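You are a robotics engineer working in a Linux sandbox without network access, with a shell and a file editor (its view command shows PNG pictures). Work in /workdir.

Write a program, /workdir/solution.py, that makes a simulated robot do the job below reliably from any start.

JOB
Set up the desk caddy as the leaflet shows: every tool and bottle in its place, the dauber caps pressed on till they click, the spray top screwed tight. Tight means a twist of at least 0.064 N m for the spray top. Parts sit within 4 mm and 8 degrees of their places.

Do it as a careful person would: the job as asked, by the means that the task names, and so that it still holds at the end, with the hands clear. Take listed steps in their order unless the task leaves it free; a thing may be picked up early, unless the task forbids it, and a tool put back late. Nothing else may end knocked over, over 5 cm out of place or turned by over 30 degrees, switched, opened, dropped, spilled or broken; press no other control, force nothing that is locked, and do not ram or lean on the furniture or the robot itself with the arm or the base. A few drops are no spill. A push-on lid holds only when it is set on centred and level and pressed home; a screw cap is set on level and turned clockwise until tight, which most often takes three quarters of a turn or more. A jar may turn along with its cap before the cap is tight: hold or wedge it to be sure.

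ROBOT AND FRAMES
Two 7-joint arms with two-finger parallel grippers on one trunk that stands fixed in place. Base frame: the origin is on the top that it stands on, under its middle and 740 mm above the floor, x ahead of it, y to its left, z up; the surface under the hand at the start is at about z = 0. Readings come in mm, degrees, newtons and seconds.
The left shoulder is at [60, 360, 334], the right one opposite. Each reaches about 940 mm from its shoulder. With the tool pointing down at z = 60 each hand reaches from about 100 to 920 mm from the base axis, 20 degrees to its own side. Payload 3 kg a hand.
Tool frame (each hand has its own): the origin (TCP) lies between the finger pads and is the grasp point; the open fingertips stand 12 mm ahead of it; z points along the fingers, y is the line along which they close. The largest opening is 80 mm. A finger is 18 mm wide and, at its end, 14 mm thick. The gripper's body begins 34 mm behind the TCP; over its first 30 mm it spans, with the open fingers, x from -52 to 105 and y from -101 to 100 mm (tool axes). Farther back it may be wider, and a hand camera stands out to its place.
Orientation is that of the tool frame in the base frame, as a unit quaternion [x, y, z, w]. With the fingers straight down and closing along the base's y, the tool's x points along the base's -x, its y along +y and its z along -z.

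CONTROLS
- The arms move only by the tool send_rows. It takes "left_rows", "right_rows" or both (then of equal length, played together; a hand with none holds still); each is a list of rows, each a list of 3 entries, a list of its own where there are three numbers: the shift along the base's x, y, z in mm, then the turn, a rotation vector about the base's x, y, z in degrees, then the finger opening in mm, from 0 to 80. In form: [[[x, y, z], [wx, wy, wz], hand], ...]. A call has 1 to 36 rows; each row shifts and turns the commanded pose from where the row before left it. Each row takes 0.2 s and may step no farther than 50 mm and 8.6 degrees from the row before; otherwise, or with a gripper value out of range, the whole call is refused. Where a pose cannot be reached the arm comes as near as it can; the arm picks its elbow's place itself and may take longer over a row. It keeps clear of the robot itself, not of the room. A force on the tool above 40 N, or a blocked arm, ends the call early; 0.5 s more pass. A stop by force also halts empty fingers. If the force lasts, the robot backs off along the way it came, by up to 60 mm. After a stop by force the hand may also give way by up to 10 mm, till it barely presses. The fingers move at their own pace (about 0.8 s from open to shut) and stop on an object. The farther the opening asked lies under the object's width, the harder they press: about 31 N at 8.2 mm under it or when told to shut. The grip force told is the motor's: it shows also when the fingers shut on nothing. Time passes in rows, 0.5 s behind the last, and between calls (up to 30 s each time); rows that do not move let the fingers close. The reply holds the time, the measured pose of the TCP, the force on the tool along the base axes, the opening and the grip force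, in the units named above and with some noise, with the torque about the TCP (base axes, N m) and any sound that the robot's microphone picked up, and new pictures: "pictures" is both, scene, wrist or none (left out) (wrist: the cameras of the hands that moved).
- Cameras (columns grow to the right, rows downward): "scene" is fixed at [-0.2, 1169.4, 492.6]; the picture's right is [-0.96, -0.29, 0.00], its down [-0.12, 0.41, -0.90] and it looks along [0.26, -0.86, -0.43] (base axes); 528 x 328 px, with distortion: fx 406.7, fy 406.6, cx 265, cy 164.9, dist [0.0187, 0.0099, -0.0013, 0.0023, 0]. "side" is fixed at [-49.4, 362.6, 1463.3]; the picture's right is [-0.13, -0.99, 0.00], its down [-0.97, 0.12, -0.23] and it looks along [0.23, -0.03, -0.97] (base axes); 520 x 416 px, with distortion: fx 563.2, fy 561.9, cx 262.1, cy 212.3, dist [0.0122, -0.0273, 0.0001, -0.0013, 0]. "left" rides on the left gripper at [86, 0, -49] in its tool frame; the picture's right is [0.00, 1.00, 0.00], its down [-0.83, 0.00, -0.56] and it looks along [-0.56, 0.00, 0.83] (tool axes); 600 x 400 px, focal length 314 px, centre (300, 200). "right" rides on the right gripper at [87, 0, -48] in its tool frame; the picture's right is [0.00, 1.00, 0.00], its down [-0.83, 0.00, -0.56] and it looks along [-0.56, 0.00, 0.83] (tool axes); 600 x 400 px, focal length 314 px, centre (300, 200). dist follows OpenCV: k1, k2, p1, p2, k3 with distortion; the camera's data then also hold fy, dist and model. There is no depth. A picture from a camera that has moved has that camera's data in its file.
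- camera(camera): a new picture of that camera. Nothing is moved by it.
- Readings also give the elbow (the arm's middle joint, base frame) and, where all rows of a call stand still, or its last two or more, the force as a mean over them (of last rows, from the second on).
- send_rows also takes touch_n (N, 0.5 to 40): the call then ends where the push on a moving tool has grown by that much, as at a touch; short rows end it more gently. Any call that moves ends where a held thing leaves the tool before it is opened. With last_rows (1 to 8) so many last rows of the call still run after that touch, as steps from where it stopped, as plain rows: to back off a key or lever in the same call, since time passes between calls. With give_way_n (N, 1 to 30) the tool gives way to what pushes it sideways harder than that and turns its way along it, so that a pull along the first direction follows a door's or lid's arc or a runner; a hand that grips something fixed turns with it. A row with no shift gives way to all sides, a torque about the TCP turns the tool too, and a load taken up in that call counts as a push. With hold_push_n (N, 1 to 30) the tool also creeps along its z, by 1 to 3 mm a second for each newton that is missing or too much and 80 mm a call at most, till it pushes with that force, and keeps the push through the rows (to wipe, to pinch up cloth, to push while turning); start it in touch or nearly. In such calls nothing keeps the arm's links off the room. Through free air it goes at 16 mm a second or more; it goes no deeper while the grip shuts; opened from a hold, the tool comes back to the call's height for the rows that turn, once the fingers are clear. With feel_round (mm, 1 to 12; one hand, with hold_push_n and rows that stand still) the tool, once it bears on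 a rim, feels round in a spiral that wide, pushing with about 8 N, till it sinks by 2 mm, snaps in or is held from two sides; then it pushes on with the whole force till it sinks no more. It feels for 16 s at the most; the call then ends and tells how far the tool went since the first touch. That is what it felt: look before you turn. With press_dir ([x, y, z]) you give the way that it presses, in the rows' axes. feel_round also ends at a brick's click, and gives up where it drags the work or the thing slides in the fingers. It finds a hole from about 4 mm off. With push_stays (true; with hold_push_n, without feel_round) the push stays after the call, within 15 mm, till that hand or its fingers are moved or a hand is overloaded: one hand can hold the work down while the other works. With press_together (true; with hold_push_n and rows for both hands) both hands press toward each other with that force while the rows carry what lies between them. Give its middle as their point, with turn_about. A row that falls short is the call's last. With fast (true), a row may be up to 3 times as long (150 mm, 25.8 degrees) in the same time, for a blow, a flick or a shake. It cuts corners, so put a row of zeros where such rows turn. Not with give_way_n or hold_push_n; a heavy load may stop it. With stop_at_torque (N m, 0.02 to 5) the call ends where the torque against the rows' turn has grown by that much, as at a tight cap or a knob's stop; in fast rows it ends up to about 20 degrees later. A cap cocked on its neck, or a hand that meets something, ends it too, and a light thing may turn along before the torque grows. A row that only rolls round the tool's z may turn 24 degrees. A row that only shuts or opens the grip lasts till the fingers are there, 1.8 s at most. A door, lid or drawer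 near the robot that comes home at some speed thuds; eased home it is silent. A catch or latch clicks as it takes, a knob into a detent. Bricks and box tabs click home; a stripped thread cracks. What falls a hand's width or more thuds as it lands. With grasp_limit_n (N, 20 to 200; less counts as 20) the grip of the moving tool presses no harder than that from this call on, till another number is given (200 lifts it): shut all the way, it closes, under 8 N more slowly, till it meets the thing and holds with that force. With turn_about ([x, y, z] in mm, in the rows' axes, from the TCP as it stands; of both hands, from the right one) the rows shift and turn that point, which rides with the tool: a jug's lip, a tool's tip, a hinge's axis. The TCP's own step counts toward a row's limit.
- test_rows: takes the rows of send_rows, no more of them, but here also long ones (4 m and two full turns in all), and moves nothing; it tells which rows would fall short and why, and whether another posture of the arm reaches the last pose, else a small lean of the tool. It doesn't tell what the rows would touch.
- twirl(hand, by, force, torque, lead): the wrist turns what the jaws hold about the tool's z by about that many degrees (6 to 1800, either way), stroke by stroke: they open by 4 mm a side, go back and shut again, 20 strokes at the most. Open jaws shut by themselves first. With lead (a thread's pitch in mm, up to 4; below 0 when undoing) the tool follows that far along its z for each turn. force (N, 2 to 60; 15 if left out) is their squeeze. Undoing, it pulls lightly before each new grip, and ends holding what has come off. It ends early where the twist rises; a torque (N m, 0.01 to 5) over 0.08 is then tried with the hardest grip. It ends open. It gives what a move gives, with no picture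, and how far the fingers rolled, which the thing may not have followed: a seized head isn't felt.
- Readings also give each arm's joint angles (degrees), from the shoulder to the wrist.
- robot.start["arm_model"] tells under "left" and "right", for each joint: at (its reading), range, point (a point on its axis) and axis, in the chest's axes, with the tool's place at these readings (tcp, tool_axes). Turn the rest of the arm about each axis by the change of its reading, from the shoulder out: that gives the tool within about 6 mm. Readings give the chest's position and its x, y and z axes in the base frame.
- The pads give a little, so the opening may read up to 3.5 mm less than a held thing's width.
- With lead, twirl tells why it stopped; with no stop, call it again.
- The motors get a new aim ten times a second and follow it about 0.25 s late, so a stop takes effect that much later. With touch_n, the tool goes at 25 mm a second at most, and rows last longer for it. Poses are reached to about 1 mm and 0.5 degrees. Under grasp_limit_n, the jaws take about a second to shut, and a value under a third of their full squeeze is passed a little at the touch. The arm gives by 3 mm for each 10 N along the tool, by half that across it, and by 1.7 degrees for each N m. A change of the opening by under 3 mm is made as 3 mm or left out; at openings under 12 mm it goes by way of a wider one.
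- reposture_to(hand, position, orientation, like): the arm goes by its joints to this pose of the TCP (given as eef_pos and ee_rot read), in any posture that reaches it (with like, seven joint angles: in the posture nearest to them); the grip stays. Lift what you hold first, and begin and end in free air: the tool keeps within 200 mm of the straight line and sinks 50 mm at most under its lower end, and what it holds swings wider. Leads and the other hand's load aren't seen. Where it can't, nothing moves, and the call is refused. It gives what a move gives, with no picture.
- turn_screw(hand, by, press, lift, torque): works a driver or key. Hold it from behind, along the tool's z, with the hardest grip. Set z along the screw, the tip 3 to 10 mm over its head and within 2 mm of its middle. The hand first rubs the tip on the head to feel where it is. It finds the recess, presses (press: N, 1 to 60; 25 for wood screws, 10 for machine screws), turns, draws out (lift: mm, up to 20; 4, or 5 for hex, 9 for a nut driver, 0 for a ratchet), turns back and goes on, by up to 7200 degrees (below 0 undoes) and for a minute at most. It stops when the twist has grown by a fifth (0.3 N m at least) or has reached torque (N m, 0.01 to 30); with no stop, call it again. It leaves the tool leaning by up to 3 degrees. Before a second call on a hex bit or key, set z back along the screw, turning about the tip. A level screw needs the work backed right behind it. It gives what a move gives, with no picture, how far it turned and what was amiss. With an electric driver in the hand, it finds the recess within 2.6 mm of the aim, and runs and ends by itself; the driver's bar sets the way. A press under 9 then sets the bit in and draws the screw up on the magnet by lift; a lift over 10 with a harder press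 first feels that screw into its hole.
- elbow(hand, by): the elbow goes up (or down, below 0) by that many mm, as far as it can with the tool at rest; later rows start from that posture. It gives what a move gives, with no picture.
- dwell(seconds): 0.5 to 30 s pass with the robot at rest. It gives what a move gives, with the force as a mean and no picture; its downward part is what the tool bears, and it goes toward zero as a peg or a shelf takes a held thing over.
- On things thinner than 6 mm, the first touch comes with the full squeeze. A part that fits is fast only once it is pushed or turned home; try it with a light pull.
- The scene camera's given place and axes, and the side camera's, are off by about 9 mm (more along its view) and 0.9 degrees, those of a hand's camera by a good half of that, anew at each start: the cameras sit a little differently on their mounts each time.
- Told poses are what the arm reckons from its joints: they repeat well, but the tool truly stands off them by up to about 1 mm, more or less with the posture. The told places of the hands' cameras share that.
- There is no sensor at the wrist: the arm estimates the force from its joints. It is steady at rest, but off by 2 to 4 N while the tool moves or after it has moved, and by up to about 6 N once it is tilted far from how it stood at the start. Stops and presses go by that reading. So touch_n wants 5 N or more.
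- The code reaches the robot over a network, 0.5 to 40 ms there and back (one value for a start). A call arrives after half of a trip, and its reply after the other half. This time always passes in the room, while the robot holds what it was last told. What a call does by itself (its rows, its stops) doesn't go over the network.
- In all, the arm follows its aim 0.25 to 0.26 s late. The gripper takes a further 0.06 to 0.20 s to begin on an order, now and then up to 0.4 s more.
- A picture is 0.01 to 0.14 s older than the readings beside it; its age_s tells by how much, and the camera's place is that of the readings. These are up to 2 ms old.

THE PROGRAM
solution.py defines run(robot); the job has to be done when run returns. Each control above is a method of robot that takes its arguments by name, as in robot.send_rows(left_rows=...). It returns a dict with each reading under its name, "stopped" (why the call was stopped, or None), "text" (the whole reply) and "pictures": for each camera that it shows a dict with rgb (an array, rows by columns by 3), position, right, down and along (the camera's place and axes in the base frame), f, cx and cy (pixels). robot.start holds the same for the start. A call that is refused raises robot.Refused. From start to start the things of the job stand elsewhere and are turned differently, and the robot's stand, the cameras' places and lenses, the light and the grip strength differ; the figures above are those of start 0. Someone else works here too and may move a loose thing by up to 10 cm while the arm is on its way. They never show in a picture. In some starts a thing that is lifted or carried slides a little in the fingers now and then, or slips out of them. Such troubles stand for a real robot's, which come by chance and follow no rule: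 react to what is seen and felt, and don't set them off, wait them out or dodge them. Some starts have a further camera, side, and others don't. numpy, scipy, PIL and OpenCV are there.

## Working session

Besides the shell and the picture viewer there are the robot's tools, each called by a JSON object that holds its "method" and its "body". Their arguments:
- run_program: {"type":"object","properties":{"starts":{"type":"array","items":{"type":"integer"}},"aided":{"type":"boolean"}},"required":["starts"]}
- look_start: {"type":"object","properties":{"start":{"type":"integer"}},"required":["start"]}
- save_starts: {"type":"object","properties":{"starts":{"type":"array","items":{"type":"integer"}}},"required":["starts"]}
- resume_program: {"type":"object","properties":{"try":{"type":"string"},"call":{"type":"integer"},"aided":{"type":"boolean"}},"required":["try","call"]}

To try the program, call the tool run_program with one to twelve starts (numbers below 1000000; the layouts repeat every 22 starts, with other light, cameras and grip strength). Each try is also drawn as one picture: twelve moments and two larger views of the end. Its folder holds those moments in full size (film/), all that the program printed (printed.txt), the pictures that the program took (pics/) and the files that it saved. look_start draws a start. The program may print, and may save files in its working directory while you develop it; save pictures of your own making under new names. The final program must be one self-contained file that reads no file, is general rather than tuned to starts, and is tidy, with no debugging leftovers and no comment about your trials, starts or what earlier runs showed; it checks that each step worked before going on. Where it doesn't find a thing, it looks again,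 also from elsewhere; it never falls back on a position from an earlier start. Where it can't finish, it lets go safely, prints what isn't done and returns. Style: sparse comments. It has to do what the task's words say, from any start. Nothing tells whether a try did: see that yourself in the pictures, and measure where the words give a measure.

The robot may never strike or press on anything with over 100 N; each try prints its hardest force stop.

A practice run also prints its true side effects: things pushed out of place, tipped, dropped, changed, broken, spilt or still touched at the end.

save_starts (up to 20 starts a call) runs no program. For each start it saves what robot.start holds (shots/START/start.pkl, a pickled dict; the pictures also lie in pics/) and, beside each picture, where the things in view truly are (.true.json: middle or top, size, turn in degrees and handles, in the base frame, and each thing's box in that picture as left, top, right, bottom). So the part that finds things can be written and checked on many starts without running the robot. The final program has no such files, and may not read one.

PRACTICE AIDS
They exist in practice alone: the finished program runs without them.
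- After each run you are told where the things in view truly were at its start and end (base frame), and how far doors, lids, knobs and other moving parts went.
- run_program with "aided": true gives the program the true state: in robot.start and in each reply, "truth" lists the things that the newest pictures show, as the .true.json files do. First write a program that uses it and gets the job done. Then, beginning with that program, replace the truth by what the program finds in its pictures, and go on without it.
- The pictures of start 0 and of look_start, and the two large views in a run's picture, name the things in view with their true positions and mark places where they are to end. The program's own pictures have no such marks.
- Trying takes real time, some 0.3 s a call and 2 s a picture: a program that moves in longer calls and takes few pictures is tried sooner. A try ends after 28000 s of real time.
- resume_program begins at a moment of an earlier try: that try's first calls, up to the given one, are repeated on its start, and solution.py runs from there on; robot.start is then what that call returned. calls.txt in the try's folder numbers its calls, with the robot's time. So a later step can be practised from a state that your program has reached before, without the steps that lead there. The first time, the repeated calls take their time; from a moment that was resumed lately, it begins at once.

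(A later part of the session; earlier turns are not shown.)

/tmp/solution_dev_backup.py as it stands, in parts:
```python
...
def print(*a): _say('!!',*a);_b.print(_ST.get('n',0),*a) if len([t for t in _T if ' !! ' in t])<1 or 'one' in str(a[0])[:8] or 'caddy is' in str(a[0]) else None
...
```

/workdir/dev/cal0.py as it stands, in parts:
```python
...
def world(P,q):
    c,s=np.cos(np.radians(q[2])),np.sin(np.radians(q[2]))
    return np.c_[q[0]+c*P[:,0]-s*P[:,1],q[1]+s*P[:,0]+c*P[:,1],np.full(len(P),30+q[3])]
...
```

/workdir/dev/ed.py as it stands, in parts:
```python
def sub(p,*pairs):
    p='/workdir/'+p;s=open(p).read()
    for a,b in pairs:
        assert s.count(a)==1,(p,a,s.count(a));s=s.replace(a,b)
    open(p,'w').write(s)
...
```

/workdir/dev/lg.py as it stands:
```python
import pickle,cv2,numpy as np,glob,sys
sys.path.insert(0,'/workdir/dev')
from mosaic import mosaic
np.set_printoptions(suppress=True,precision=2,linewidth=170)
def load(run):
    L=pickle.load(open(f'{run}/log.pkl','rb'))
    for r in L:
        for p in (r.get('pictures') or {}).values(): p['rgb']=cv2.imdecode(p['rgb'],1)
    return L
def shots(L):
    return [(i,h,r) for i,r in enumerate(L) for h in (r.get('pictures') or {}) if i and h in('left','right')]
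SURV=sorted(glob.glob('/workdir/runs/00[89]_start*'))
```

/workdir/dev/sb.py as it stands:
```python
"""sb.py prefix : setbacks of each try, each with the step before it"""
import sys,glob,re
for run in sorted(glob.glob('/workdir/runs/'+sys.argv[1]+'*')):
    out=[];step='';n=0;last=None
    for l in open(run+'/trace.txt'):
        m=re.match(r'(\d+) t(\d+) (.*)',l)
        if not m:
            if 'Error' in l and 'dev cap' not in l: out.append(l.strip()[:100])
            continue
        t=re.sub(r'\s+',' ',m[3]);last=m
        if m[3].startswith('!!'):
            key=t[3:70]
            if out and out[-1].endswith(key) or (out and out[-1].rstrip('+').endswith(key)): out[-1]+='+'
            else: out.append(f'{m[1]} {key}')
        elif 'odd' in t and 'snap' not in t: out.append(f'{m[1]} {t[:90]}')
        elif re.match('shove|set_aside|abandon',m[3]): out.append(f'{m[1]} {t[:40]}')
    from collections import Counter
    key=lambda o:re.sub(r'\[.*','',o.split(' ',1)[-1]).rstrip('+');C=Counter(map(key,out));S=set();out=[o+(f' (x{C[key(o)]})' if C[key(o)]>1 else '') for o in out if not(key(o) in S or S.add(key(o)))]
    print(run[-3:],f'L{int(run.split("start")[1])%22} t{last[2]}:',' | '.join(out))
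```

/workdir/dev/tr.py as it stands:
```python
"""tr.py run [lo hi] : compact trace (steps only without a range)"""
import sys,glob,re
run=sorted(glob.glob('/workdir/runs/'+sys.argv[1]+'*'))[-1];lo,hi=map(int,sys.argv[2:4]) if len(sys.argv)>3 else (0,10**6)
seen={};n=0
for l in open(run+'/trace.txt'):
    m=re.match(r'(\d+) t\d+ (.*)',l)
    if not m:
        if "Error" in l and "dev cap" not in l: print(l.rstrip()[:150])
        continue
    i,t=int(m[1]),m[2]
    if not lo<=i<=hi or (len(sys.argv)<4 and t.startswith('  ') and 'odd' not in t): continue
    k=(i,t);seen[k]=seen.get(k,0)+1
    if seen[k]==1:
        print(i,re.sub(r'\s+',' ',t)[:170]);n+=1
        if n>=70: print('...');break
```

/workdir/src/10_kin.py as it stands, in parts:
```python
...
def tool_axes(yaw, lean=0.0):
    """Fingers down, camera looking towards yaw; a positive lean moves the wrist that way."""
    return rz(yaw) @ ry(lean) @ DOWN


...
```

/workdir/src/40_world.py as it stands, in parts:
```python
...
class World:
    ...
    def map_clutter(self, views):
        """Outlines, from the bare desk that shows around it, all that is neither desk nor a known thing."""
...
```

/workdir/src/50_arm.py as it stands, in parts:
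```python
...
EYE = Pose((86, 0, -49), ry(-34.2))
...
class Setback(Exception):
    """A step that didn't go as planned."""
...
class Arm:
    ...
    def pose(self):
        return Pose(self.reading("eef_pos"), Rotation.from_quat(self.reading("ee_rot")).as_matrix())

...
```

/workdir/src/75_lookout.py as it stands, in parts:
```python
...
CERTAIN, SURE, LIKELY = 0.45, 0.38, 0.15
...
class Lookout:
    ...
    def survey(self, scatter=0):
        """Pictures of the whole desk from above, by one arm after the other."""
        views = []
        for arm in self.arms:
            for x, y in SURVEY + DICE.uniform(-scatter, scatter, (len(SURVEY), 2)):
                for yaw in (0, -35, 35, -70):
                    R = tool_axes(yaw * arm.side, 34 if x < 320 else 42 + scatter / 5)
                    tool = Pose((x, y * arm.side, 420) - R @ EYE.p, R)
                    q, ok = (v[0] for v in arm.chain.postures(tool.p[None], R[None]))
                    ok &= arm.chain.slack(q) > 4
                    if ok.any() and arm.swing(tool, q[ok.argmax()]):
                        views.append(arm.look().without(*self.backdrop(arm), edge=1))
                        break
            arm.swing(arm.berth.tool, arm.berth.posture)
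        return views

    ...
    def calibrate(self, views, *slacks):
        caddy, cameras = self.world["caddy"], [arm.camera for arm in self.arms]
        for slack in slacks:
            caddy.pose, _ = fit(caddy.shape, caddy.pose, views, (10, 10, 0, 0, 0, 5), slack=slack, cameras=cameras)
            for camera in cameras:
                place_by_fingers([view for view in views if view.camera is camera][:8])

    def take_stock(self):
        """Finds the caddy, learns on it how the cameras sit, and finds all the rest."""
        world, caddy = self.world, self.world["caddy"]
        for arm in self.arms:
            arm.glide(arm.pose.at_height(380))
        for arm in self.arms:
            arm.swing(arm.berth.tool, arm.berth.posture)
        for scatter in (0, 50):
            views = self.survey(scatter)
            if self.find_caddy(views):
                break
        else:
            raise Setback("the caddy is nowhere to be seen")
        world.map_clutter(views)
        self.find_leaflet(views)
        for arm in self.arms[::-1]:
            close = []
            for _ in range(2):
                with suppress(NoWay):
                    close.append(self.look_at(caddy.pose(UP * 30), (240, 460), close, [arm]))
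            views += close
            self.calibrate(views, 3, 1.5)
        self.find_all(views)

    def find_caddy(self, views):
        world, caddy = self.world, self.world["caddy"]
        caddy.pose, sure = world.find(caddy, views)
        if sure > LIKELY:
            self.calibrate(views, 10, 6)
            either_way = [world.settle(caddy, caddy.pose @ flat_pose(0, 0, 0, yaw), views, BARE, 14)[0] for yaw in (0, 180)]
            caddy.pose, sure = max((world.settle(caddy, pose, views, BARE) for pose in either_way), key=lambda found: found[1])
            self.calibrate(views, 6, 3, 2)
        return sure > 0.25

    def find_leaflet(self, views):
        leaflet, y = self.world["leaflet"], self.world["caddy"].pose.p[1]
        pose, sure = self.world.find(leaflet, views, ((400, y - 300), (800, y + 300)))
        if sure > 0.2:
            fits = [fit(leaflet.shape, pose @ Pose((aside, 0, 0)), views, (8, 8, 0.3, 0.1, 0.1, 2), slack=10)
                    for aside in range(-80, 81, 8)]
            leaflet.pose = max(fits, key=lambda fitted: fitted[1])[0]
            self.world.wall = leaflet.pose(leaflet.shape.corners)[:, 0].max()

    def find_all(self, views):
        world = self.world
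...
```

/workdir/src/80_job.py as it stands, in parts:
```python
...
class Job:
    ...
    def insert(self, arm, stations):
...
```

```bash
cd /workdir && cat src/30_vision.py; cat dev/v.py
```

```text
# ---------------------------------------------------------------- vision

TABLE_RGB = np.array([111.0, 136.0, 120.0])
LEVELS = 40
BLIND = LEVELS ** 3
DICE = np.random.default_rng(1)
# the ends of edges of an open finger's dark pad, and the way to their lighter side
PAD_EDGES = np.array([[(9, 49.3, -3), (9, 49.3, 7), (0, 1, 0)], [(7, 48.6, -5), (-6, 48.6, -5), (0, 1, 0)],
                      [(9, 42.5, 10), (9, 47.5, 10), (0, 0, 1)]])


def tints(rgb):
    level = np.log((rgb + 8) / (TABLE_RGB + 8))
    return np.stack([level[..., 0] - level[..., 1], level[..., 2] - level[..., 1], level.mean(-1)], -1)


def colour_table(leeway):
    """For each quantised colour, how much more it looks like each of COLOURS than like the table or anything."""
    steps = 400 * ((np.arange(LEVELS) + 0.5) / LEVELS) ** 2
    seen = tints(np.stack(np.meshgrid(steps, steps, steps, indexing="ij"), -1).reshape(-1, 3))
    like = []
    for model in COLOURS.values():
        spread = np.zeros((3, 3))
        spread[np.tril_indices(3)] = model[3:]
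        spread = np.linalg.cholesky(spread @ spread.T + np.diag(leeway) ** 2 * bool(like))
        off = np.linalg.solve(spread, (seen - model[:3]).T)
        like.append((1 + (off ** 2).sum(0) / 8) ** -5.5 / np.linalg.det(spread))
    like = np.array(like).T
    odds = like / (like + like[:, :1] * (np.arange(len(COLOURS)) > 0) + 12)
    odds[:, 0] = like[:, 0] / (like[:, 0] + 12)
    odds = np.c_[odds, 1 - odds[:, 0]]
    return np.vstack([odds, 0 * odds[:1]]).astype(np.float32)


LIKENESS, LENIENT = colour_table((0, 0, 0)), colour_table((0.03, 0.03, 0.25))


class Camera:
    def __init__(self):
        self.error, self.doubt, self.tables = Pose(), (4, 4, 10, 0.5, 0.5, 0.5), []

    def balance(self, rgb):
        """Evens out cast and exposure by the desk's green. The first pictures settle the cast."""
        pixels = cv2.resize(rgb, None, fx=0.2, fy=0.2, interpolation=cv2.INTER_AREA).reshape(-1, 3).astype(float)
        settled = len(self.tables) >= 6
        tint, table = tints(pixels), np.median(self.tables, 0) if settled else TABLE_RGB
        for within in (0.045,) if settled else (0.14, 0.07, 0.05):
            green = (norm(tint[:, :2] - tints(table)[:2]) < within) & (abs(tint[:, 2]) < 0.9)
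            if green.mean() > 0.04:
                seen = np.percentile(pixels[green], 60, axis=0)
                table = table * seen.sum() / table.sum() if settled else seen
        if not settled:
            self.tables.append(table)
        return rgb * (TABLE_RGB / table).astype(np.float32)


class View:
    def __init__(self, picture, camera, screens=()):
        rgb, self.camera = np.ascontiguousarray(picture["rgb"]), camera
        self.f, self.middle = picture["f"], np.array([picture["cx"], picture["cy"]]) - 0.5
        if "dist" in picture:
            K = np.array([[self.f, 0, self.middle[0]], [0, picture["fy"], self.middle[1]], [0, 0, 1]])
            rgb = cv2.undistort(rgb, K, np.asarray(picture["dist"], float))
        axes = np.array([picture["right"], picture["down"], picture["along"]], float).T
        self.told = Pose(picture["position"], Rotation.from_matrix(axes).as_matrix())
        self.rgb = rgb
        level = np.sqrt(cv2.GaussianBlur(camera.balance(rgb), (0, 0), 0.7) / 400)
        self.code = (np.minimum(level * LEVELS, LEVELS - 1).astype(int) @ [LEVELS ** 2, LEVELS, 1]).astype(np.uint16)
        self.code[[0, -1]] = self.code[:, [0, -1]] = BLIND
        self.code = self.without(*screens).code

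    def without(self, *screens, edge=9):
        """The same view, blind wherever one of these clouds of points shows."""
        view = copy.copy(self)
        view.code = self.code.copy()
        for points in screens:
            uv, depth = self.project(points)
            if (depth > 5).any():
                hull = cv2.convexHull(uv[depth > 5].astype(np.int32))
                cv2.fillConvexPoly(view.code, hull, BLIND)
                cv2.polylines(view.code, [hull], True, BLIND, edge)
        return view

    @property
    def pose(self):
        return self.told @ self.camera.error

    def flatten(self, local):
        depth = local[..., 2]
        return local[..., :2] * (self.f / np.maximum(depth, 1e-3))[..., None] + self.middle, depth

    def project(self, points):
        return self.flatten(self.pose.inv()(points))

    def sample(self, image, uv):
        rows, columns = image.shape
        return image[np.clip(uv[..., 1] + 0.5, 0, rows - 1).astype(int),
                     np.clip(uv[..., 0] + 0.5, 0, columns - 1).astype(int)]

    def codes(self, uv):
        return self.sample(self.code, uv)


def match(shape, p, R, views, count=160):
    """How well poses fit the pictures: the right colours within the outline, and not around it."""
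    P, N, C = (v[:count] for v in shape.skin)
    H, n1, n2, tint = (v[:count] for v in shape.halo)
    total, weight = np.zeros(len(p)), np.zeros(len(p))
    for view in views:
        camera = view.pose
        uv, depth = view.project(p + R @ shape.centre)
        slack = shape.reach * view.f / np.maximum(depth, 1)
        k = np.flatnonzero((depth > 10) & (abs(uv - view.middle) < view.middle + slack[:, None]).all(1))
        axes = (R[k].transpose(0, 2, 1) @ camera.R).astype(np.float32)
        origin = ((p[k] - camera.p) @ camera.R).astype(np.float32)[:, None]
        eye = np.einsum("nji,nj->ni", R[k], camera.p - p[k])
        far = norm(eye - shape.centre)[:, None]

        def share(points, heed, *colours):
            code = view.codes(view.flatten(points.astype(np.float32) @ axes + origin)[0])
            shown, like = heed * (code != BLIND), np.max([LIKENESS[code, c] for c in colours], 0)
            return (like * shown).sum(1) / (shown.sum(1) + 1e-6), shown.sum(1) / (heed.sum(1) + 1e-6)

        inside, shown = share(P, np.maximum(eye @ N.T - (N * P).sum(1), 0) / far, C)
        limb = (eye @ n1.T - (n1 * H).sum(1) + 3) * (eye @ n2.T - (n2 * H).sum(1) + 3) < 0.06 * far ** 2
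        around, _ = share(H, limb, tint, shape.colour)
        heed = shown ** 2 * (300 / np.maximum(far[:, 0], 150))
        total[k] += heed * (inside - 0.7 * around)
        weight[k] += heed
    return total / (weight + 0.1)


def shake(pose, frame, x):
    """Copies of a pose, each shifted and turned by a row of x in the axes of frame."""
    turns = frame.R @ rotmat(x[:, 3:]) @ frame.R.T
    return frame.p + x[:, :3] @ frame.R.T + turns @ (pose.p - frame.p), turns @ pose.R


def polish(shape, pose, views, sigma, frame=None, rounds=5, count=120):
    frame = frame or Pose(pose(shape.centre))
    best, sigma = np.zeros(6), np.asarray(sigma, float)
    for level in 0.62 ** np.arange(rounds):
        x = best + level * sigma * DICE.normal(size=(count, 6)) * (np.arange(count) > 0)[:, None]
        score = match(shape, *shake(pose, frame, x), views)
        score -= 0.004 * ((x / np.maximum(sigma, 1e-6)) ** 2).sum(1)
        best = x[np.argsort(-score)[:3 if level > 0.3 else 8]].mean(0)
    p, R = shake(pose, frame, best[None])
    return Pose(p[0], R[0]), match(shape, p, R, views, 400)[0]


def search(shape, views, low, high, rests, allowed, keep=4):
    """The best allowed places for a shape within a rectangle, as (score, pose); rests are poses over the origin."""
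    step = shape.grain
    grid = np.mgrid[low[0]:high[0]:step, low[1]:high[1]:step, 0:1].reshape(3, -1).T
    grid = grid[allowed(grid)]
    P, _, C = shape.skin
    found = []
    for rest in rests:
        anchor = P[norm(P - shape.centre).argmin()] if not shape.holds(shape.centre) else shape.centre
        alike = LIKENESS[:, np.flatnonzero(np.bincount(C) > 20)].max(1)
        codes = np.array([view.codes(view.project(grid + rest(anchor) * UP)[0]) for view in views])
        evidence = alike[codes].sum(0) / ((codes != BLIND).sum(0) + 0.3)
        cells = np.argsort(-evidence)[:2500]
        cells = grid[cells[evidence[cells] > 0.3]]
        span = norm((rest(shape.corners) - rest(anchor))[:, :2]).max()
        turning = shape.order > 0 or 1 < rest.tilt() < 179
        yaws = np.arange(*shape.yaws, np.clip(np.degrees(2 * step / span), 5, 30)) if turning else np.zeros(1)
        R = np.tile(rz(yaws), (len(cells), 1, 1))
        p = np.repeat(cells, len(yaws), 0) + R @ (rest.p - rest(anchor) * (1, 1, 0))
        R = R @ rest.R
        for count, left in ((30, 4000), (80, 400), (160, 300)):
            if len(p) > left or count == 160:
                score = np.concatenate([match(shape, p[i:i + 8000], R[i:i + 8000], views, count)
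                                        for i in range(0, max(len(p), 1), 8000)])
                k = np.argsort(-score)[:left]
                p, R = p[k], R[k]
        sigma = (step, step, 0, 0, 0, np.degrees(1.5 * step / span) * turning)
        for _ in range(keep):
            if len(p):
                pose, score = polish(shape, Pose(p[0], R[0]), views, sigma, rounds=4, count=60)
                if shape.reach > 100 and score > 0.1:
                    pose, score = polish(shape, pose, views, (10, 10, 0, 0, 0, 1.5), rounds=7, count=250)
                found.append((score, pose))
                other = norm(p + R @ shape.centre - pose(shape.centre)) > 0.6 * np.sort(shape.size)[1] + 5
                other |= turning & ((R * pose.R).sum((1, 2)) < 1.5)
                other[0] = False
                p, R = p[other], R[other]
    return sorted(found, key=lambda f: -f[0])


def outline(shape, pose, view, hidden=None):
    """The edges of a shape that a view shows: points, their outward image normals, and the colours on both sides."""
    P, T, n1, n2, c1, c2, bulging = shape.edges
    ray = unit(pose.inv()(view.pose.p) - P)
    f1, f2 = (n1 * ray).sum(1), (n2 * ray).sum(1)
    limb = bulging & (f1 * f2 < 0)
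    crease = (np.minimum(f1, f2) > 0.15) & ((c1 != c2) | ((n1 * n2).sum(1) < 0.6))
    k = np.flatnonzero((limb | crease) & (abs((T * ray).sum(1)) < 0.97))
    path = P[k, None] + ray[k, None] * np.geomspace(1.5, 2 * shape.reach, 14)[:, None]
    k = k[~shape.holds(path, -0.25).any(1)]
    if hidden:
        k = k[~hidden(pose(P[k]), view.pose.p)]
    P, T, ray, n1, n2, limb = P[k], T[k], ray[k], n1[k], n2[k], limb[k]
    across = unit(np.cross(T, ray))
    away = np.where(limb[:, None], n1 + n2, (n2 - n1) * np.where(bulging[k], 1, -1)[:, None])
    flat = norm(away) < 1e-3
    away[flat] = UP
    across *= np.where((across * away).sum(1) < 0, -1, 1)[:, None]
    first = ~limb | (f1[k] > 0)
    inner = np.where(first, c1[k], c2[k])
    outer = np.where(limb, np.where(first, c2[k], c1[k]), c2[k])
    outer[limb & (outer != COLOUR["shade"])] = -1
    uv = view.project(pose(P))[0]
    along = unit(view.project(pose(P + 0.1 * T))[0] - uv)
    normal = along[:, ::-1] * (-1, 1)
    normal *= np.sign(((view.project(pose(P + 0.1 * across))[0] - uv) * normal).sum(1))[:, None]
    shown = (view.codes(uv + 4 * normal) != BLIND) & (view.codes(uv - 4 * normal) != BLIND)
    return pose(P)[shown], normal[shown], inner[shown], outer[shown]


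def find_edges(view, uv, normal, inner, outer, reach):
    """Offset along each normal to the likeliest edge within reach pixels, and its clarity."""
    s = np.arange(-np.ceil(reach) - 3, np.ceil(reach) + 3.1, 0.5)
    line = uv[:, None] + s[:, None] * normal[:, None]
    profile = 0
    for side in (-1.2, 0, 1.2):
        at = (line + side * normal[:, None, ::-1] * (-1, 1)).astype(np.float32)
        profile = profile + cv2.remap(view.rgb, at[..., 0], at[..., 1], cv2.INTER_LINEAR).astype(np.float32) / 3
    profile = ndimage.gaussian_filter1d(profile, 1.2, axis=1)
    slope = profile[:, 7:-5] - profile[:, 5:-7]
    slope = norm(slope - 0.6 * slope.mean(2, keepdims=True)) / np.sqrt(profile[:, 6:-6].mean(2) + 30)
    code = view.codes(line)
    own = LENIENT[code, inner[:, None]]
    beyond = np.where((outer >= 0)[:, None], LENIENT[code, outer[:, None]], 1 - own)
    clarity = slope / (slope + 0.6) * (0.3 + 0.7 * own[:, 1:-11]) * (0.3 + 0.7 * beyond[:, 11:-1])
    s = s[6:-6]
    peak = np.zeros_like(slope, bool)
    peak[:, 1:-1] = (slope[:, 1:-1] >= slope[:, :-2]) & (slope[:, 1:-1] > slope[:, 2:]) & (slope[:, 1:-1] > 0.2)
    k = np.clip((peak * clarity * np.exp(-0.7 * (s / reach) ** 2)).argmax(1), 1, len(s) - 2)
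    i = np.arange(len(k))
    before, top, after = slope[i, k - 1], slope[i, k], slope[i, k + 1]
    return s[k] + 0.25 * (before - after) / np.minimum(before - 2 * top + after, -1e-6), (peak * clarity)[i, k]


def image_pull(view, uv, depth, normal):
    """How many pixels points move along their image normals for each mm along the camera's axes."""
    return np.c_[normal * view.f, -(normal * (uv - view.middle)).sum(1)] / depth[:, None]


def place_by_fingers(views):
    """Finds a camera's place on the hand from where the open fingers' dark pads meet their light shells."""
    grey = np.median([view.rgb.mean(2) for view in views], 0).astype(np.float32)
    view, s = views[0], np.arange(-30, 30.1, 0.25)
    for _ in range(3):
        A, b = [], []
        for start, end, lighter in (*PAD_EDGES, *PAD_EDGES * (1, -1, 1)):
            uv, depth = view.project(view.tool(np.linspace(start, end, 15)))
            normal = unit(uv[-1] - uv[0])[::-1] * (-1, 1)
            normal *= np.sign(normal @ (view.project(view.tool(start + lighter))[0] - uv[0]))
            shown = uv[:, 1] < len(grey) - 4
            if shown.sum() < 6:
                continue
            uv, depth = uv[shown], depth[shown]
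            at = (uv[:, None] + s[:, None] * normal).astype(np.float32)
            profile = cv2.remap(grey, at[..., 0], at[..., 1], cv2.INTER_LINEAR, borderMode=cv2.BORDER_REPLICATE).mean(0)
            slope = ndimage.gaussian_filter1d(profile, 4, order=1)
            weight = np.maximum(slope - 0.7 * slope.max(), 0)
            A.append(image_pull(view, uv, depth, np.tile(normal, (len(uv), 1))).mean(0))
            b.append(weight @ s / (weight.sum() + 1e-9))
        view.camera.error = view.camera.error @ Pose(-np.linalg.lstsq(A, b, rcond=None)[0])
    view.camera.doubt = (0.02, 0.02, 0.02, 0.5, 0.5, 0.5)


def fit(shape, pose, views, sigma, frame=None, hidden=None, slack=2.5, cameras=()):
    """Pose that lays the shape's edges on those in the pictures, and the share of them that it finds there.

    sigma: how far it may be off, along and about the axes of frame; slack: the first error allowed for, in mm.
    The mounting errors of the given cameras are fitted along with it."""
    frame = frame or Pose(pose(shape.centre))
    local, errors = frame.inv() @ pose, [camera.error for camera in cameras]
    prior = 1 / np.maximum(np.concatenate([sigma, *(camera.doubt for camera in cameras)]), 1e-4) ** 2
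    x, support = np.zeros(len(prior)), 0.0
    for level in np.geomspace(slack, 0.4, 3 + int(slack > 1.6) + int(slack > 5)):
        A, b, w, reaches = [], [], [], []
        for view in views:
            P, normal, inner, outer = outline(shape, pose, view, hidden)
            if len(P) < 6:
                continue
            uv, depth = view.project(P)
            reach = max(2.0, level * view.f / np.median(depth) + 1)
            offset, clarity = find_edges(view, uv, normal, inner, outer, reach)
            g = image_pull(view, uv, depth, normal)
            pull = g @ view.pose.R.T @ frame.R
            rows = [pull, np.radians(np.cross((P - frame.p) @ frame.R - x[:3], pull))]
            for camera in cameras:
                rows += [v * (camera is view.camera) for v in (-g, -np.radians(np.cross(view.pose.inv()(P), g)))]
            A.append(np.hstack(rows))
            b.append(offset)
            w.append(clarity)
            reaches.append(np.full(len(P), reach))
        if not A:
            break
        A, b, w, reaches = (np.concatenate(v) for v in (A, b, w, reaches))
        step = np.zeros(len(x))
        for share in (0.8, 0.5, 0.35, 0.3, 0.3):
            heed = 0.6 * w / (1 + ((b - A @ step) / (share * reaches)) ** 2) ** 2
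            step = np.linalg.solve(A.T @ (heed[:, None] * A) + np.diag(prior), A.T @ (heed * b) - prior * x)
        x += step
        pose = frame.nudged(x) @ local
        for k, camera in enumerate(cameras):
            camera.error = errors[k].nudged(x[6 + 6 * k:])
        support = np.mean((abs(b - A @ step) < 1.2) & (w > 0.08))
    return pose, support
import sys,glob,time; sys.path.insert(0,'/workdir/dev')
from lg import *
np.set_printoptions(suppress=True,precision=1,linewidth=200)
for _f in sorted(glob.glob('/workdir/src/[1-9]*.py')): exec(compile(open(_f).read(),_f,'exec'))
def tpose(r,h): return Pose(r[h+'_eef_pos'],Rotation.from_quat(r[h+'_ee_rot']).as_matrix())
def fing(r,h):
    T=tpose(r,h);w=r[h+'_width']/2
    return [T([(x*a,s*(w+y),z) for x in(-1,1) for a,y,z in((9,0,12),(9,14,12),(9,0,-6),(11,20,-6),(12,4,-30),(15,60,-34))]) for s in(-1,1)]
def views_of(L,cams=None):
    cams=cams or {h:Camera() for h in HANDS}
    V=[]
    for i,h,r in shots(L):
        v=View(r['pictures'][h],cams[h],fing(r,h) if h+'_width' in r else ());v.i,v.h,v.r=i,h,r;V.append(v)
    return V,cams
def draw(v,items,scale=2,box=None):
    im=cv2.resize(v.rgb[...,::-1],None,fx=scale,fy=scale,interpolation=cv2.INTER_CUBIC);U=[]
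    for s,p in items:
        P,n,_,_=outline(s,p,v);uv=(v.project(P)[0]+.5)*scale;U.append(uv)
        for a in uv.astype(int): im[max(a[1],0):a[1]+1+(scale>3),max(a[0],0):a[0]+1+(scale>3)]=(0,255,255)
    if box:
        U=np.vstack(U)
        if len(U)<3: return None
        c=(U.min(0)+U.max(0))/2;im=cv2.getRectSubPix(im,(box,box),(float(int(c[0]))+.5,float(int(c[1]))+.5))
    return im
import os
def calibrated(run,redo=False):
    L=load(run);V,cams=views_of(L);f=run+'/cal.pkl';s=SHAPES['caddy']
    if os.path.exists(f) and not redo:
        d=pickle.load(open(f,'rb'))
        for h in HANDS: cams[h].error=Pose(*d[h])
        p=Pose(*d['caddy'])
    else:
        t=L[0]['truth'][0];p=flat_pose(*t['centre'][:2],0,t['yaw'])
        for sl in(10,3,1.5): p,sup=fit(s,p,V,(10,10,.2,.05,.05,5),slack=sl,cameras=list(cams.values()))
        pickle.dump({'caddy':(p.p,p.R),**{h:(cams[h].error.p,cams[h].error.R) for h in HANDS}},open(f,'wb'))
    V,cams=views_of(L,cams)
    return L,V,cams,p
NAMES={'desk caddy':'caddy','spotted cup':'cup','caddy divider':'divider','pocket ruler':'ruler','paper creaser':'creaser','mini mister':'mister','stamp scrubber':'scrubber','dauber cap':'cap'}
def truth_poses(r):
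    out={}
    for t in r.get('truth') or []:
        n=NAMES.get(t['name'],t['name'])
        if n not in SHAPES: continue
        R=rz(t['yaw'])@rx(-t['tilt']);out[n]=Pose(np.array(t['centre'])-R@SHAPES[n].centre,R)
        if n=='cup': out[n].p+=R@[13,0,0]
        if t['tilt']==0 and t['foot_top_z'][0]==0: out[n].p[2]=0
    return out
```

```bash
cd /workdir && python dev/sv.py 4 0.6 038_start333:1-38:zzz
```

```text
(no output)
```

View /workdir/view/a.png

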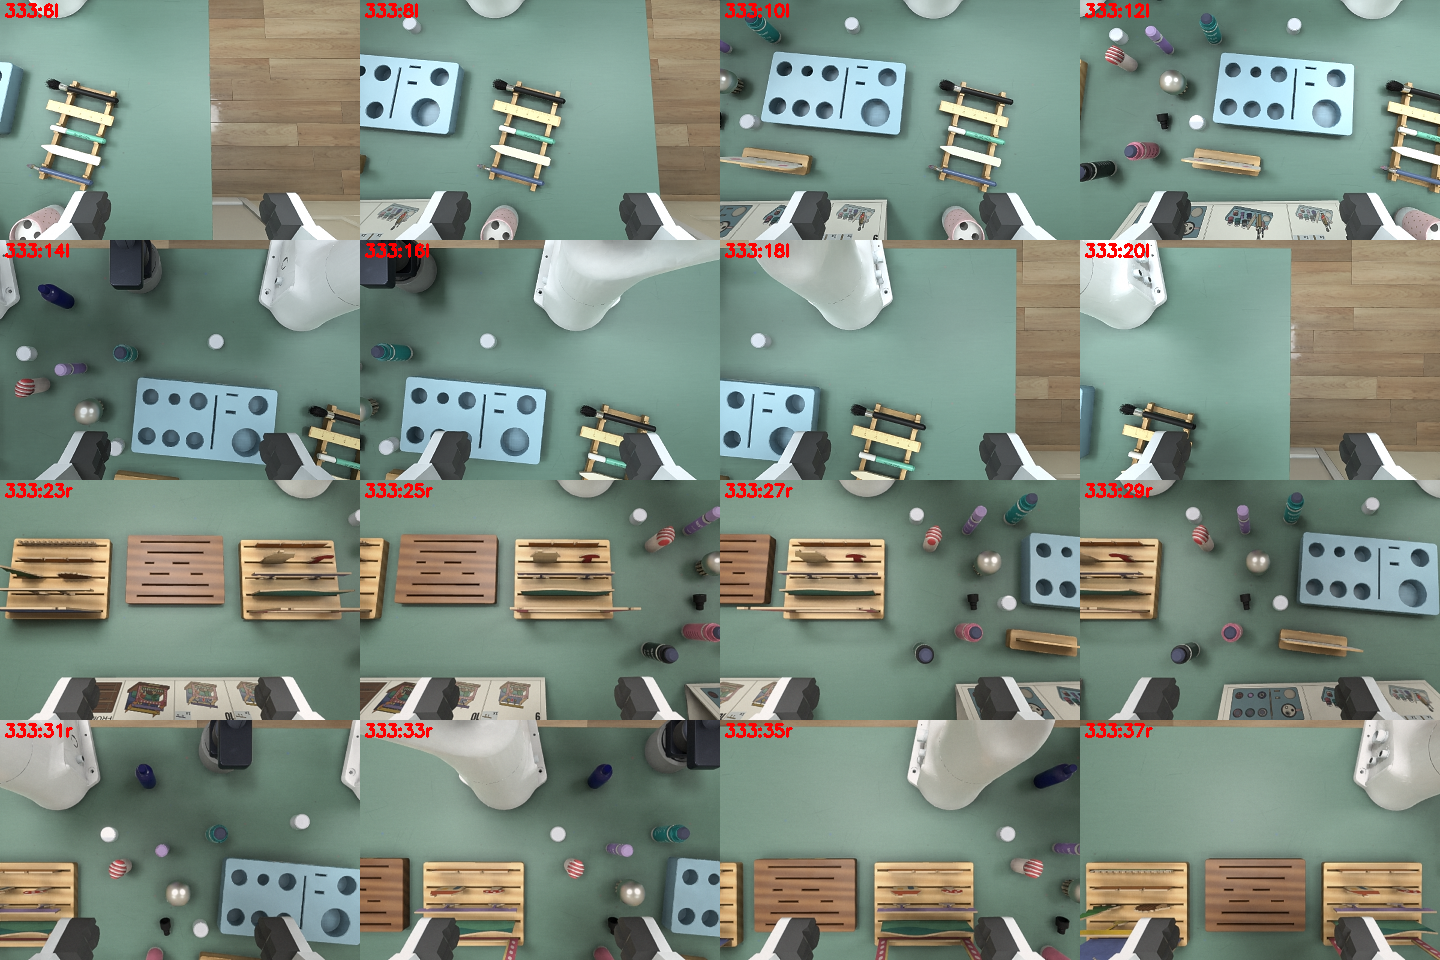

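```bash
cd /workdir && ls runs | grep -E '^03[4-8]' | awk -F'start' '{printf "%s(L%d) ", $0, $2%22}'; echo; cat > /tmp/a.py <<'E'
import sys; sys.path.insert(0,'/workdir/dev')
from v import *
for l in (26,34,42):
    R=tool_axes(0,l);print(l,(R@EYE.R)[:,2].round(2).tolist(),R[:,2].round(2).tolist())
E
python /tmp/a.py; python dev/sv.py 4 0.6 037_start311:1-22:zzz
```

```text
034_start276(L12) 034_start277(L13) 034_start278(L14) 034_start279(L15) 034_start280(L16) 034_start281(L17) 034_start282(L18) 034_start283(L19) 034_start284(L20) 034_start285(L21) 034_start286(L0) 034_start287(L1) 035_start0(L0) 036_start290(L4) 036_start294(L8) 036_start296(L10) 036_start297(L11) 036_start299(L13) 036_start300(L14) 036_start301(L15) 036_start303(L17) 036_start304(L18) 036_start305(L19) 036_start308(L0) 036_start309(L1) 037_start310(L2) 037_start311(L3) 037_start313(L5) 037_start314(L6) 037_start315(L7) 037_start317(L9) 037_start320(L12) 037_start322(L14) 037_start324(L16) 037_start328(L20) 037_start329(L21) 037_start330(L0) 038_start324(L16) 038_start332(L2) 038_start333(L3) 038_start335(L5) 038_start336(L6) 038_start337(L7) 038_start340(L10) 038_start344(L14) 038_start350(L20) 038_start351(L21) 038_start352(L0) 038_start353(L1) 
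26 [0.14, 0.0, -0.99] [-0.44, 0.0, -0.9]
34 [0.0, 0.0, -1.0] [-0.56, 0.0, -0.83]
42 [-0.14, 0.0, -0.99] [-0.67, 0.0, -0.74]Traceback (most recent call last):
  File "/workdir/dev/sv.py", line 7, in <module>
    for i in [i for i in picidx(n) if int(lo)<=i<=int(hi or lo)]:
                         ~~~~~~^^^
  File "/workdir/dev/st.py", line 26, in picidx
    def picidx(n): return [i for i,r in enumerate(logof(n)) if i and set(r.get('pictures') or ())&set(HANDS)]
                                                  ~~~~~^^^
  File "/workdir/dev/st.py", line 8, in logof
    if n not in _LC: _LC[n]=pickle.load(open(rundir(n)+'/log.pkl','rb'))
                                        ~~~~^^^^^^^^^^^^^^^^^^^^^^^^^^^
FileNotFoundError: [Errno 2] No such file or directory: '/workdir/runs/037_start311/log.pkl'
```

View /workdir/view/a.png

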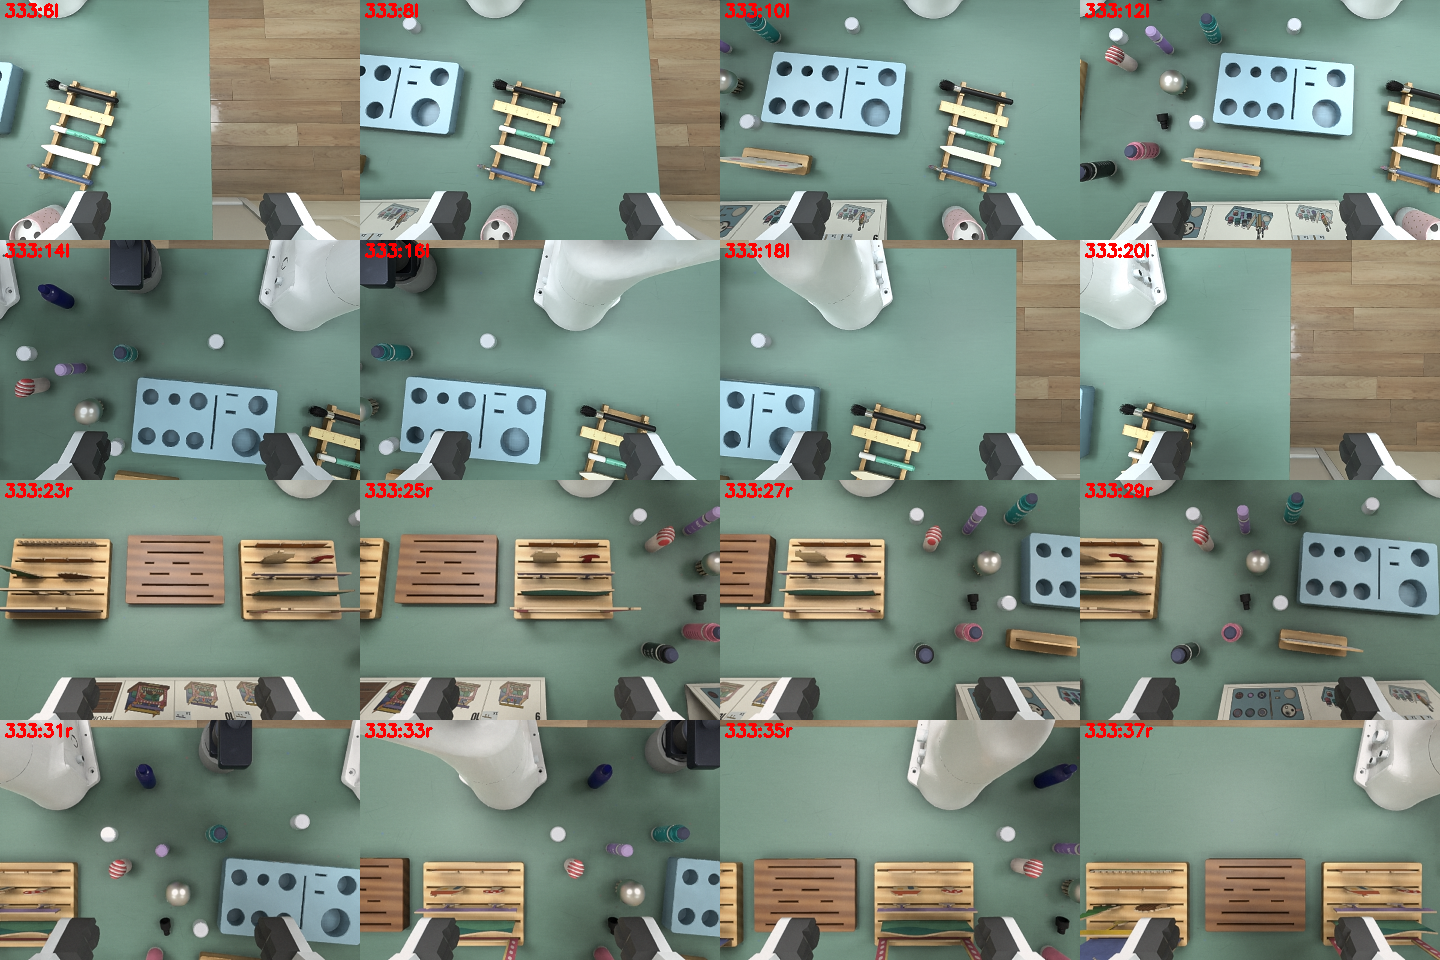

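```bash
cd /workdir && cat dev/ed.py; cat > /tmp/e.py <<'E'
import sys; sys.path.insert(0,'/workdir/dev')
from ed import *
sub('src/75_lookout.py',
("34 if x < 320 else 42 + scatter / 5","34 if x < 320 else 28 - scatter / 5"),
("""        for scatter in (0, 50):
            views = self.survey(scatter)
            if self.find_caddy(views):
                break
        else:
            raise Setback("the caddy is nowhere to be seen")
        world.map_clutter(views)
        self.find_leaflet(views)
""","""        for scatter in (0, 50):
            views = self.survey(scatter)
            if self.find_caddy(views) and self.find_leaflet(views):
                break
        if caddy.pose is None:
            raise Setback("the caddy is nowhere to be seen")
        world.map_clutter(views)
"""),
("""            self.calibrate(views, 6, 3, 2)
        return sure > 0.25
""","""            self.calibrate(views, 6, 3, 2)
        caddy.pose = caddy.pose if sure > 0.25 else None
        return sure > 0.25
"""),
("        if sure > 0.2:\n            fits","        if sure > SURE:\n            fits"),
("""            self.world.wall = leaflet.pose(leaflet.shape.corners)[:, 0].max()
""","""            self.world.wall = leaflet.pose(leaflet.shape.corners)[:, 0].max()
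        return sure > SURE
"""))
E
python /tmp/e.py; grep -h "find leaflet" runs/03[4-7]*/trace.txt | awk '{print $NF}' | sort | tr '\n' ' '; python dev/sb.py 038
```

```text
def sub(p,*pairs):
    p='/workdir/'+p;s=open(p).read()
    for a,b in pairs:
        assert s.count(a)==1,(p,a,s.count(a));s=s.replace(a,b)
    open(p,'w').write(s)
def between(p,a,b,new):
    p='/workdir/'+p;s=open(p).read();i=s.index(a);k=s.index(b,i) if b else len(s);open(p,'w').write(s[:i]+new+s[k:])
0.49 0.53 0.57 0.60 0.60 0.61 0.61 0.62 0.63 0.63 0.64 0.65 0.65 0.66 0.66 0.67 0.67 0.68 0.69 0.70 0.71 0.72 0.72 0.73 0.73 0.74 0.74 0.75 0.75 0.75 0.76 0.76 0.76 0.77 0.79 0.80 324 L16 t1682: 105 divider: the holder is nowhere to be seen (x3) | 245 second cap: it slipped out of the right hand | 257 second cap: it isn't where it was | 264 set_aside scrubber | 626 cup: the cup is nowhere to be seen (x3) | 941 Not done: divider, cup, glue pen, detail brush, mop brush
332 L2 t1562: 59 divider: no hand gets at it (x2) | 495 glue pen: the left hand met something++ | 719 ruler: the left hand finds no way there | 719 ruler: there is nowhere to put it++++++ | 719 abandon ruler | 839 Not done: divider
333 L3 t1362: 98 divider: the holder is nowhere to be seen (x3) | 289 scrubber: it slipped out of the left hand | 506 cup: no hand gets at it (x3) | 740 Not done: divider, cup, glue pen, detail brush, mop brush
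335 L5 t1499: 59 divider: no hand gets at it (x3) | 87 pink dauber: no hand gets at it (x3) | 103 first cap: it won't go in | 214 abandon spray top | 216  odd {'heard': 'thud'} | 410 cup: it slipped out of the right hand | 434 cup: it won't go in | 797 Not done: divider, pink dauber, third cap
336 L6 t1532: 63 divider: no hand gets at it (x2) | 72 black dauber: it isn't where it was+++++++ (x2) | 319 scrubber: the scrubber is nowhere to be seen
337 L7 t2114: 60 divider: no hand gets at it | 132 first cap: it isn't where it was | 326  odd {'left hand out of reach, approached as far as the arm can': 'row 2 (row 2: joint 7 a (x11) | 530  odd {'left hand out of reach, approached as far as the arm can': "row 1 (row 1: the arm w | 531 glue pen: the left hand met something
340 L10 t1972: 192 second cap: it won't go in | 625 mop brush: the hands can't meet | 793 ruler: it won't go in+++ | 881 ruler: there is nowhere to put it+++ | 881 abandon ruler | 919 ruler: no hand gets at it+ | 945 Not done: ruler
344 L14 t1358: 57 set_aside spray top | 68 spray top: the left hand shut to 0 mm, not 25 | 75 spray top: it isn't where it was | 79 spray top: the left hand met something | 96 spray top: no hand gets at it+ (x2) | 494 creaser: the hands can't meet | 591  odd {'right hand out of reach, approached as far as the arm can': 'row 26 (row 26: the ar | 592  odd {'right hand out of reach, approached as far as the arm can': 'row 1 (row 1: the arm  | 592 ruler: the right hand met something | 647 Not done: spray top
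350 L20 t1477: 99 divider: the holder is nowhere to be seen++ | 862 Not done: divider
351 L21 t1921: 61 divider: no hand gets at it (x3) | 101 black dauber: the black dauber is nowhere to be seen (x3) | 664 mop brush: the hands can't meet | 744 mop brush: it won't go in | 1068 Not done: divider, black dauber, first cap
352 L0 t1561: 61 set_aside first cap | 68 abandon first cap | 74 divider: no hand gets at it (x2) | 160 first cap: it won't go in | 823 Not done: divider
353 L1 t1610: 62 set_aside third cap | 74 abandon third cap | 89 divider: no hand gets at it (x2) | 195 second cap: it won't go in | 227 third cap: it isn't where it was | 666 mop brush: the hands can't meet | 862 Not done: divider
```

```bash
cd /workdir; grep -n "scatter" src/75_lookout.py; sed -n '/def take_stock/,/def find_all/p' src/75_lookout.py | head -60
```

```text
21:    def survey(self, scatter=0):
25:            for x, y in SURVEY + DICE.uniform(-scatter, scatter, (len(SURVEY), 2)):
27:                    R = tool_axes(yaw * arm.side, 34 if x < 320 else 28 - scatter / 5)
64:        for scatter in (0, 50):
65:            views = self.survey(scatter)
    def take_stock(self):
        """Finds the caddy, learns on it how the cameras sit, and finds all the rest."""
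        world, caddy = self.world, self.world["caddy"]
        for arm in self.arms:
            arm.glide(arm.pose.at_height(380))
        for arm in self.arms:
            arm.swing(arm.berth.tool, arm.berth.posture)
        for scatter in (0, 50):
            views = self.survey(scatter)
            if self.find_caddy(views) and self.find_leaflet(views):
                break
        if caddy.pose is None:
            raise Setback("the caddy is nowhere to be seen")
        world.map_clutter(views)
        for arm in self.arms[::-1]:
            close = []
            for _ in range(2):
                with suppress(NoWay):
                    close.append(self.look_at(caddy.pose(UP * 30), (240, 460), close, [arm]))
            views += close
            self.calibrate(views, 3, 1.5)
        self.find_all(views)

    def find_caddy(self, views):
        world, caddy = self.world, self.world["caddy"]
        caddy.pose, sure = world.find(caddy, views)
        if sure > LIKELY:
            self.calibrate(views, 10, 6)
            either_way = [world.settle(caddy, caddy.pose @ flat_pose(0, 0, 0, yaw), views, BARE, 14)[0] for yaw in (0, 180)]
            caddy.pose, sure = max((world.settle(caddy, pose, views, BARE) for pose in either_way), key=lambda found: found[1])
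            self.calibrate(views, 6, 3, 2)
        caddy.pose = caddy.pose if sure > 0.25 else None
        return sure > 0.25

    def find_leaflet(self, views):
        leaflet, y = self.world["leaflet"], self.world["caddy"].pose.p[1]
        pose, sure = self.world.find(leaflet, views, ((400, y - 300), (800, y + 300)))
        if sure > SURE:
            fits = [fit(leaflet.shape, pose @ Pose((aside, 0, 0)), views, (8, 8, 0.3, 0.1, 0.1, 2), slack=10)
                    for aside in range(-80, 81, 8)]
            leaflet.pose = max(fits, key=lambda fitted: fitted[1])[0]
            self.world.wall = leaflet.pose(leaflet.shape.corners)[:, 0].max()
        return sure > SURE

    def find_all(self, views):
```

```bash
cd /workdir && python dev/tr.py 038_start340 735 885
```

```text
741  travel right [ 203. -754. 380.] c0.0 q[-68, -24, -1, 137, -1, 68, 0]
748  travel left [218. 554. 37.] c2.9 q[-29, 19, -39, 161, -110, -12, -19]
749  sight ruler [1.5 1.2 0. ] 0.1 0.82
751  feel False left [-0.3 -0.5 -0. ] F[-1. -0. 1.]
753  hold [0. 0. 0.] [0. 0. 0.] like 0.76 own w 21.0 
753 hand_over ruler left s80 b-90 y90 -> s134 b38 y90
756 refused reposture_to it found no way there; nothing moved
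763  travel left [461. 240. 238.] c0.0 q[1, 9, -10, 136, 60, 93, -127]
765  travel right [444. 8. 317.] c0.0 q[-45, -31, 71, 139, 97, 73, 86]
768  hold [ 0.1 -0.1 0.8] [-0. 0.2 0. ] like 0.91 wit2 w 21.0 
772  feel False left [0. 0.4 0.6] F[-1. -1. 2.]
776 insert ruler right s134 b38 y90 c19.7
782  travel left [-305. 572. 379.] c0.0 q[-142, -24, -7, 136, -3, 68, 3]
788  travel right [197. 334. 188.] c19.7 q[58, 46, 17, 75, 24, 74, 62]
789  hold [0. 0. 0.] [0. 0. 0.] like 0.69 own w 22.1 
789  sight caddy [1.1 0.3 0. ] -0.1 0.77
789  aim [ 0.5 0.8 -48.7] [-0.1 0.2 -0.1] True
790  feel True left [0.2 0.3 4.8] F[ 2. 2. -0.]
791  push [197.4 335.6 164.2] Fz7 Tz-0.09 
792  feel True left [ 0. 0.6 29.6] F[ 1. 2. -1.]
793 !! ruler: it won't go in
793 insert ruler right s134 b38 y90 c19.6
798  travel right [197. 334. 188.] c19.6 q[58, 47, 18, 74, 23, 74, 63]
799  hold [0. 0. 0.] [0. 0. 0.] like 0.68 own w 22.1 
799  sight caddy [-0. 0.1 0. ] 0.1 0.71
799  aim [ -0.3 0.5 -48.4] [-0. 0.1 -0.2] True
800  feel True left [-0.3 -0.4 4.6] F[3. 2. 2.]
801  push [197.1 334.8 164. ] Fz8 Tz-0.05 
802  feel True left [-0.5 1. 29.4] F[1. 1. 0.]
803 !! ruler: it won't go in
803 insert ruler right s134 b38 y90 c19.6
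808  travel right [197. 334. 188.] c19.6 q[59, 47, 17, 74, 24, 74, 62]
809  hold [0. 0. 0.] [0. 0. 0.] like 0.69 own w 22.1 
809  sight caddy [-0.5 0.4 0. ] -0.0 0.79
809  aim [ -0.3 0.3 -48.5] [-0.2 -0.1 -0.3] True
810  feel True left [0.4 0.2 4.1] F[2. 0. 1.]
811  push [197.5 336. 163.4] Fz7 Tz-0.14 
812  feel True left [-0.1 0.5 28.7] F[ 1. 1. -1.]
813 !! ruler: it won't go in
813 hand_over ruler right s134 b38 y90 -> s80 b-90 y90
820  travel right [383. -62. 298.] c0.0 q[72, -29, -39, 157, 62, 32, 80]
826  travel left [380. 163. 206.] c0.0 q[26, -3, -23, 158, 80, 76, -146]
829  hold [ 4.3 -0.3 -1.4] [-0. -1.2 0.3] like 0.77 wit2 w 22.1 
833  feel False left [ 0.5 0.5 -0.1] F[ 3. -3. 2.]
837 hand_over ruler left s80 b-90 y90 -> s134 b38 y90
843  travel right [ 204. -754. 380.] c0.0 q[-68, -25, -1, 137, -1, 68, 0]
845  travel left [415. 137. 219.] c0.0 q[24, 10, -19, 142, 72, 90, -110]
850  travel right [432. -99. 286.] c0.0 q[78, -15, -62, 145, 62, 62, 98]
853  hold [-15.7 -0.3 4.3] [-1.9 9.9 -0.7] like 0.84 wit2 w 20.7 SLID 
857  feel False left [-0.2 -0.2 -0.3] F[-2. 2. 3.]
861 insert ruler right s134 b38 y90 c19.6
867  travel left [-303. 570. 380.] c0.0 q[-142, -24, -7, 137, -3, 68, 3]
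876  travel right [197. 335. 188.] c19.6 q[60, 46, 15, 74, 26, 75, 62]
877  hold [0. 0. 0.] [0. 0. 0.] like 0.47 own w 21.0 
877  sight caddy [ 0.4 -0.1 0. ] 0.0 0.82
877  aim [ 0.7 -0.3 -48.7] [0.2 0. 0.1] True
878  feel True left [ 0.4 -0. 2.4] F[-1. 2. 1.]
879  push [198.3 332.7 159.4] Fz9 Tz0.04 
880  feel True left [-1.6 -0.8 24.6] F[1. 3. 1.]
881 !! ruler: it won't go in
881 !! ruler: there is nowhere to put it
881 abandon ruler
882  feel True left [ -0.2 0.8 148.6] F[ 1. 2. -0.]
884 inspect 
```

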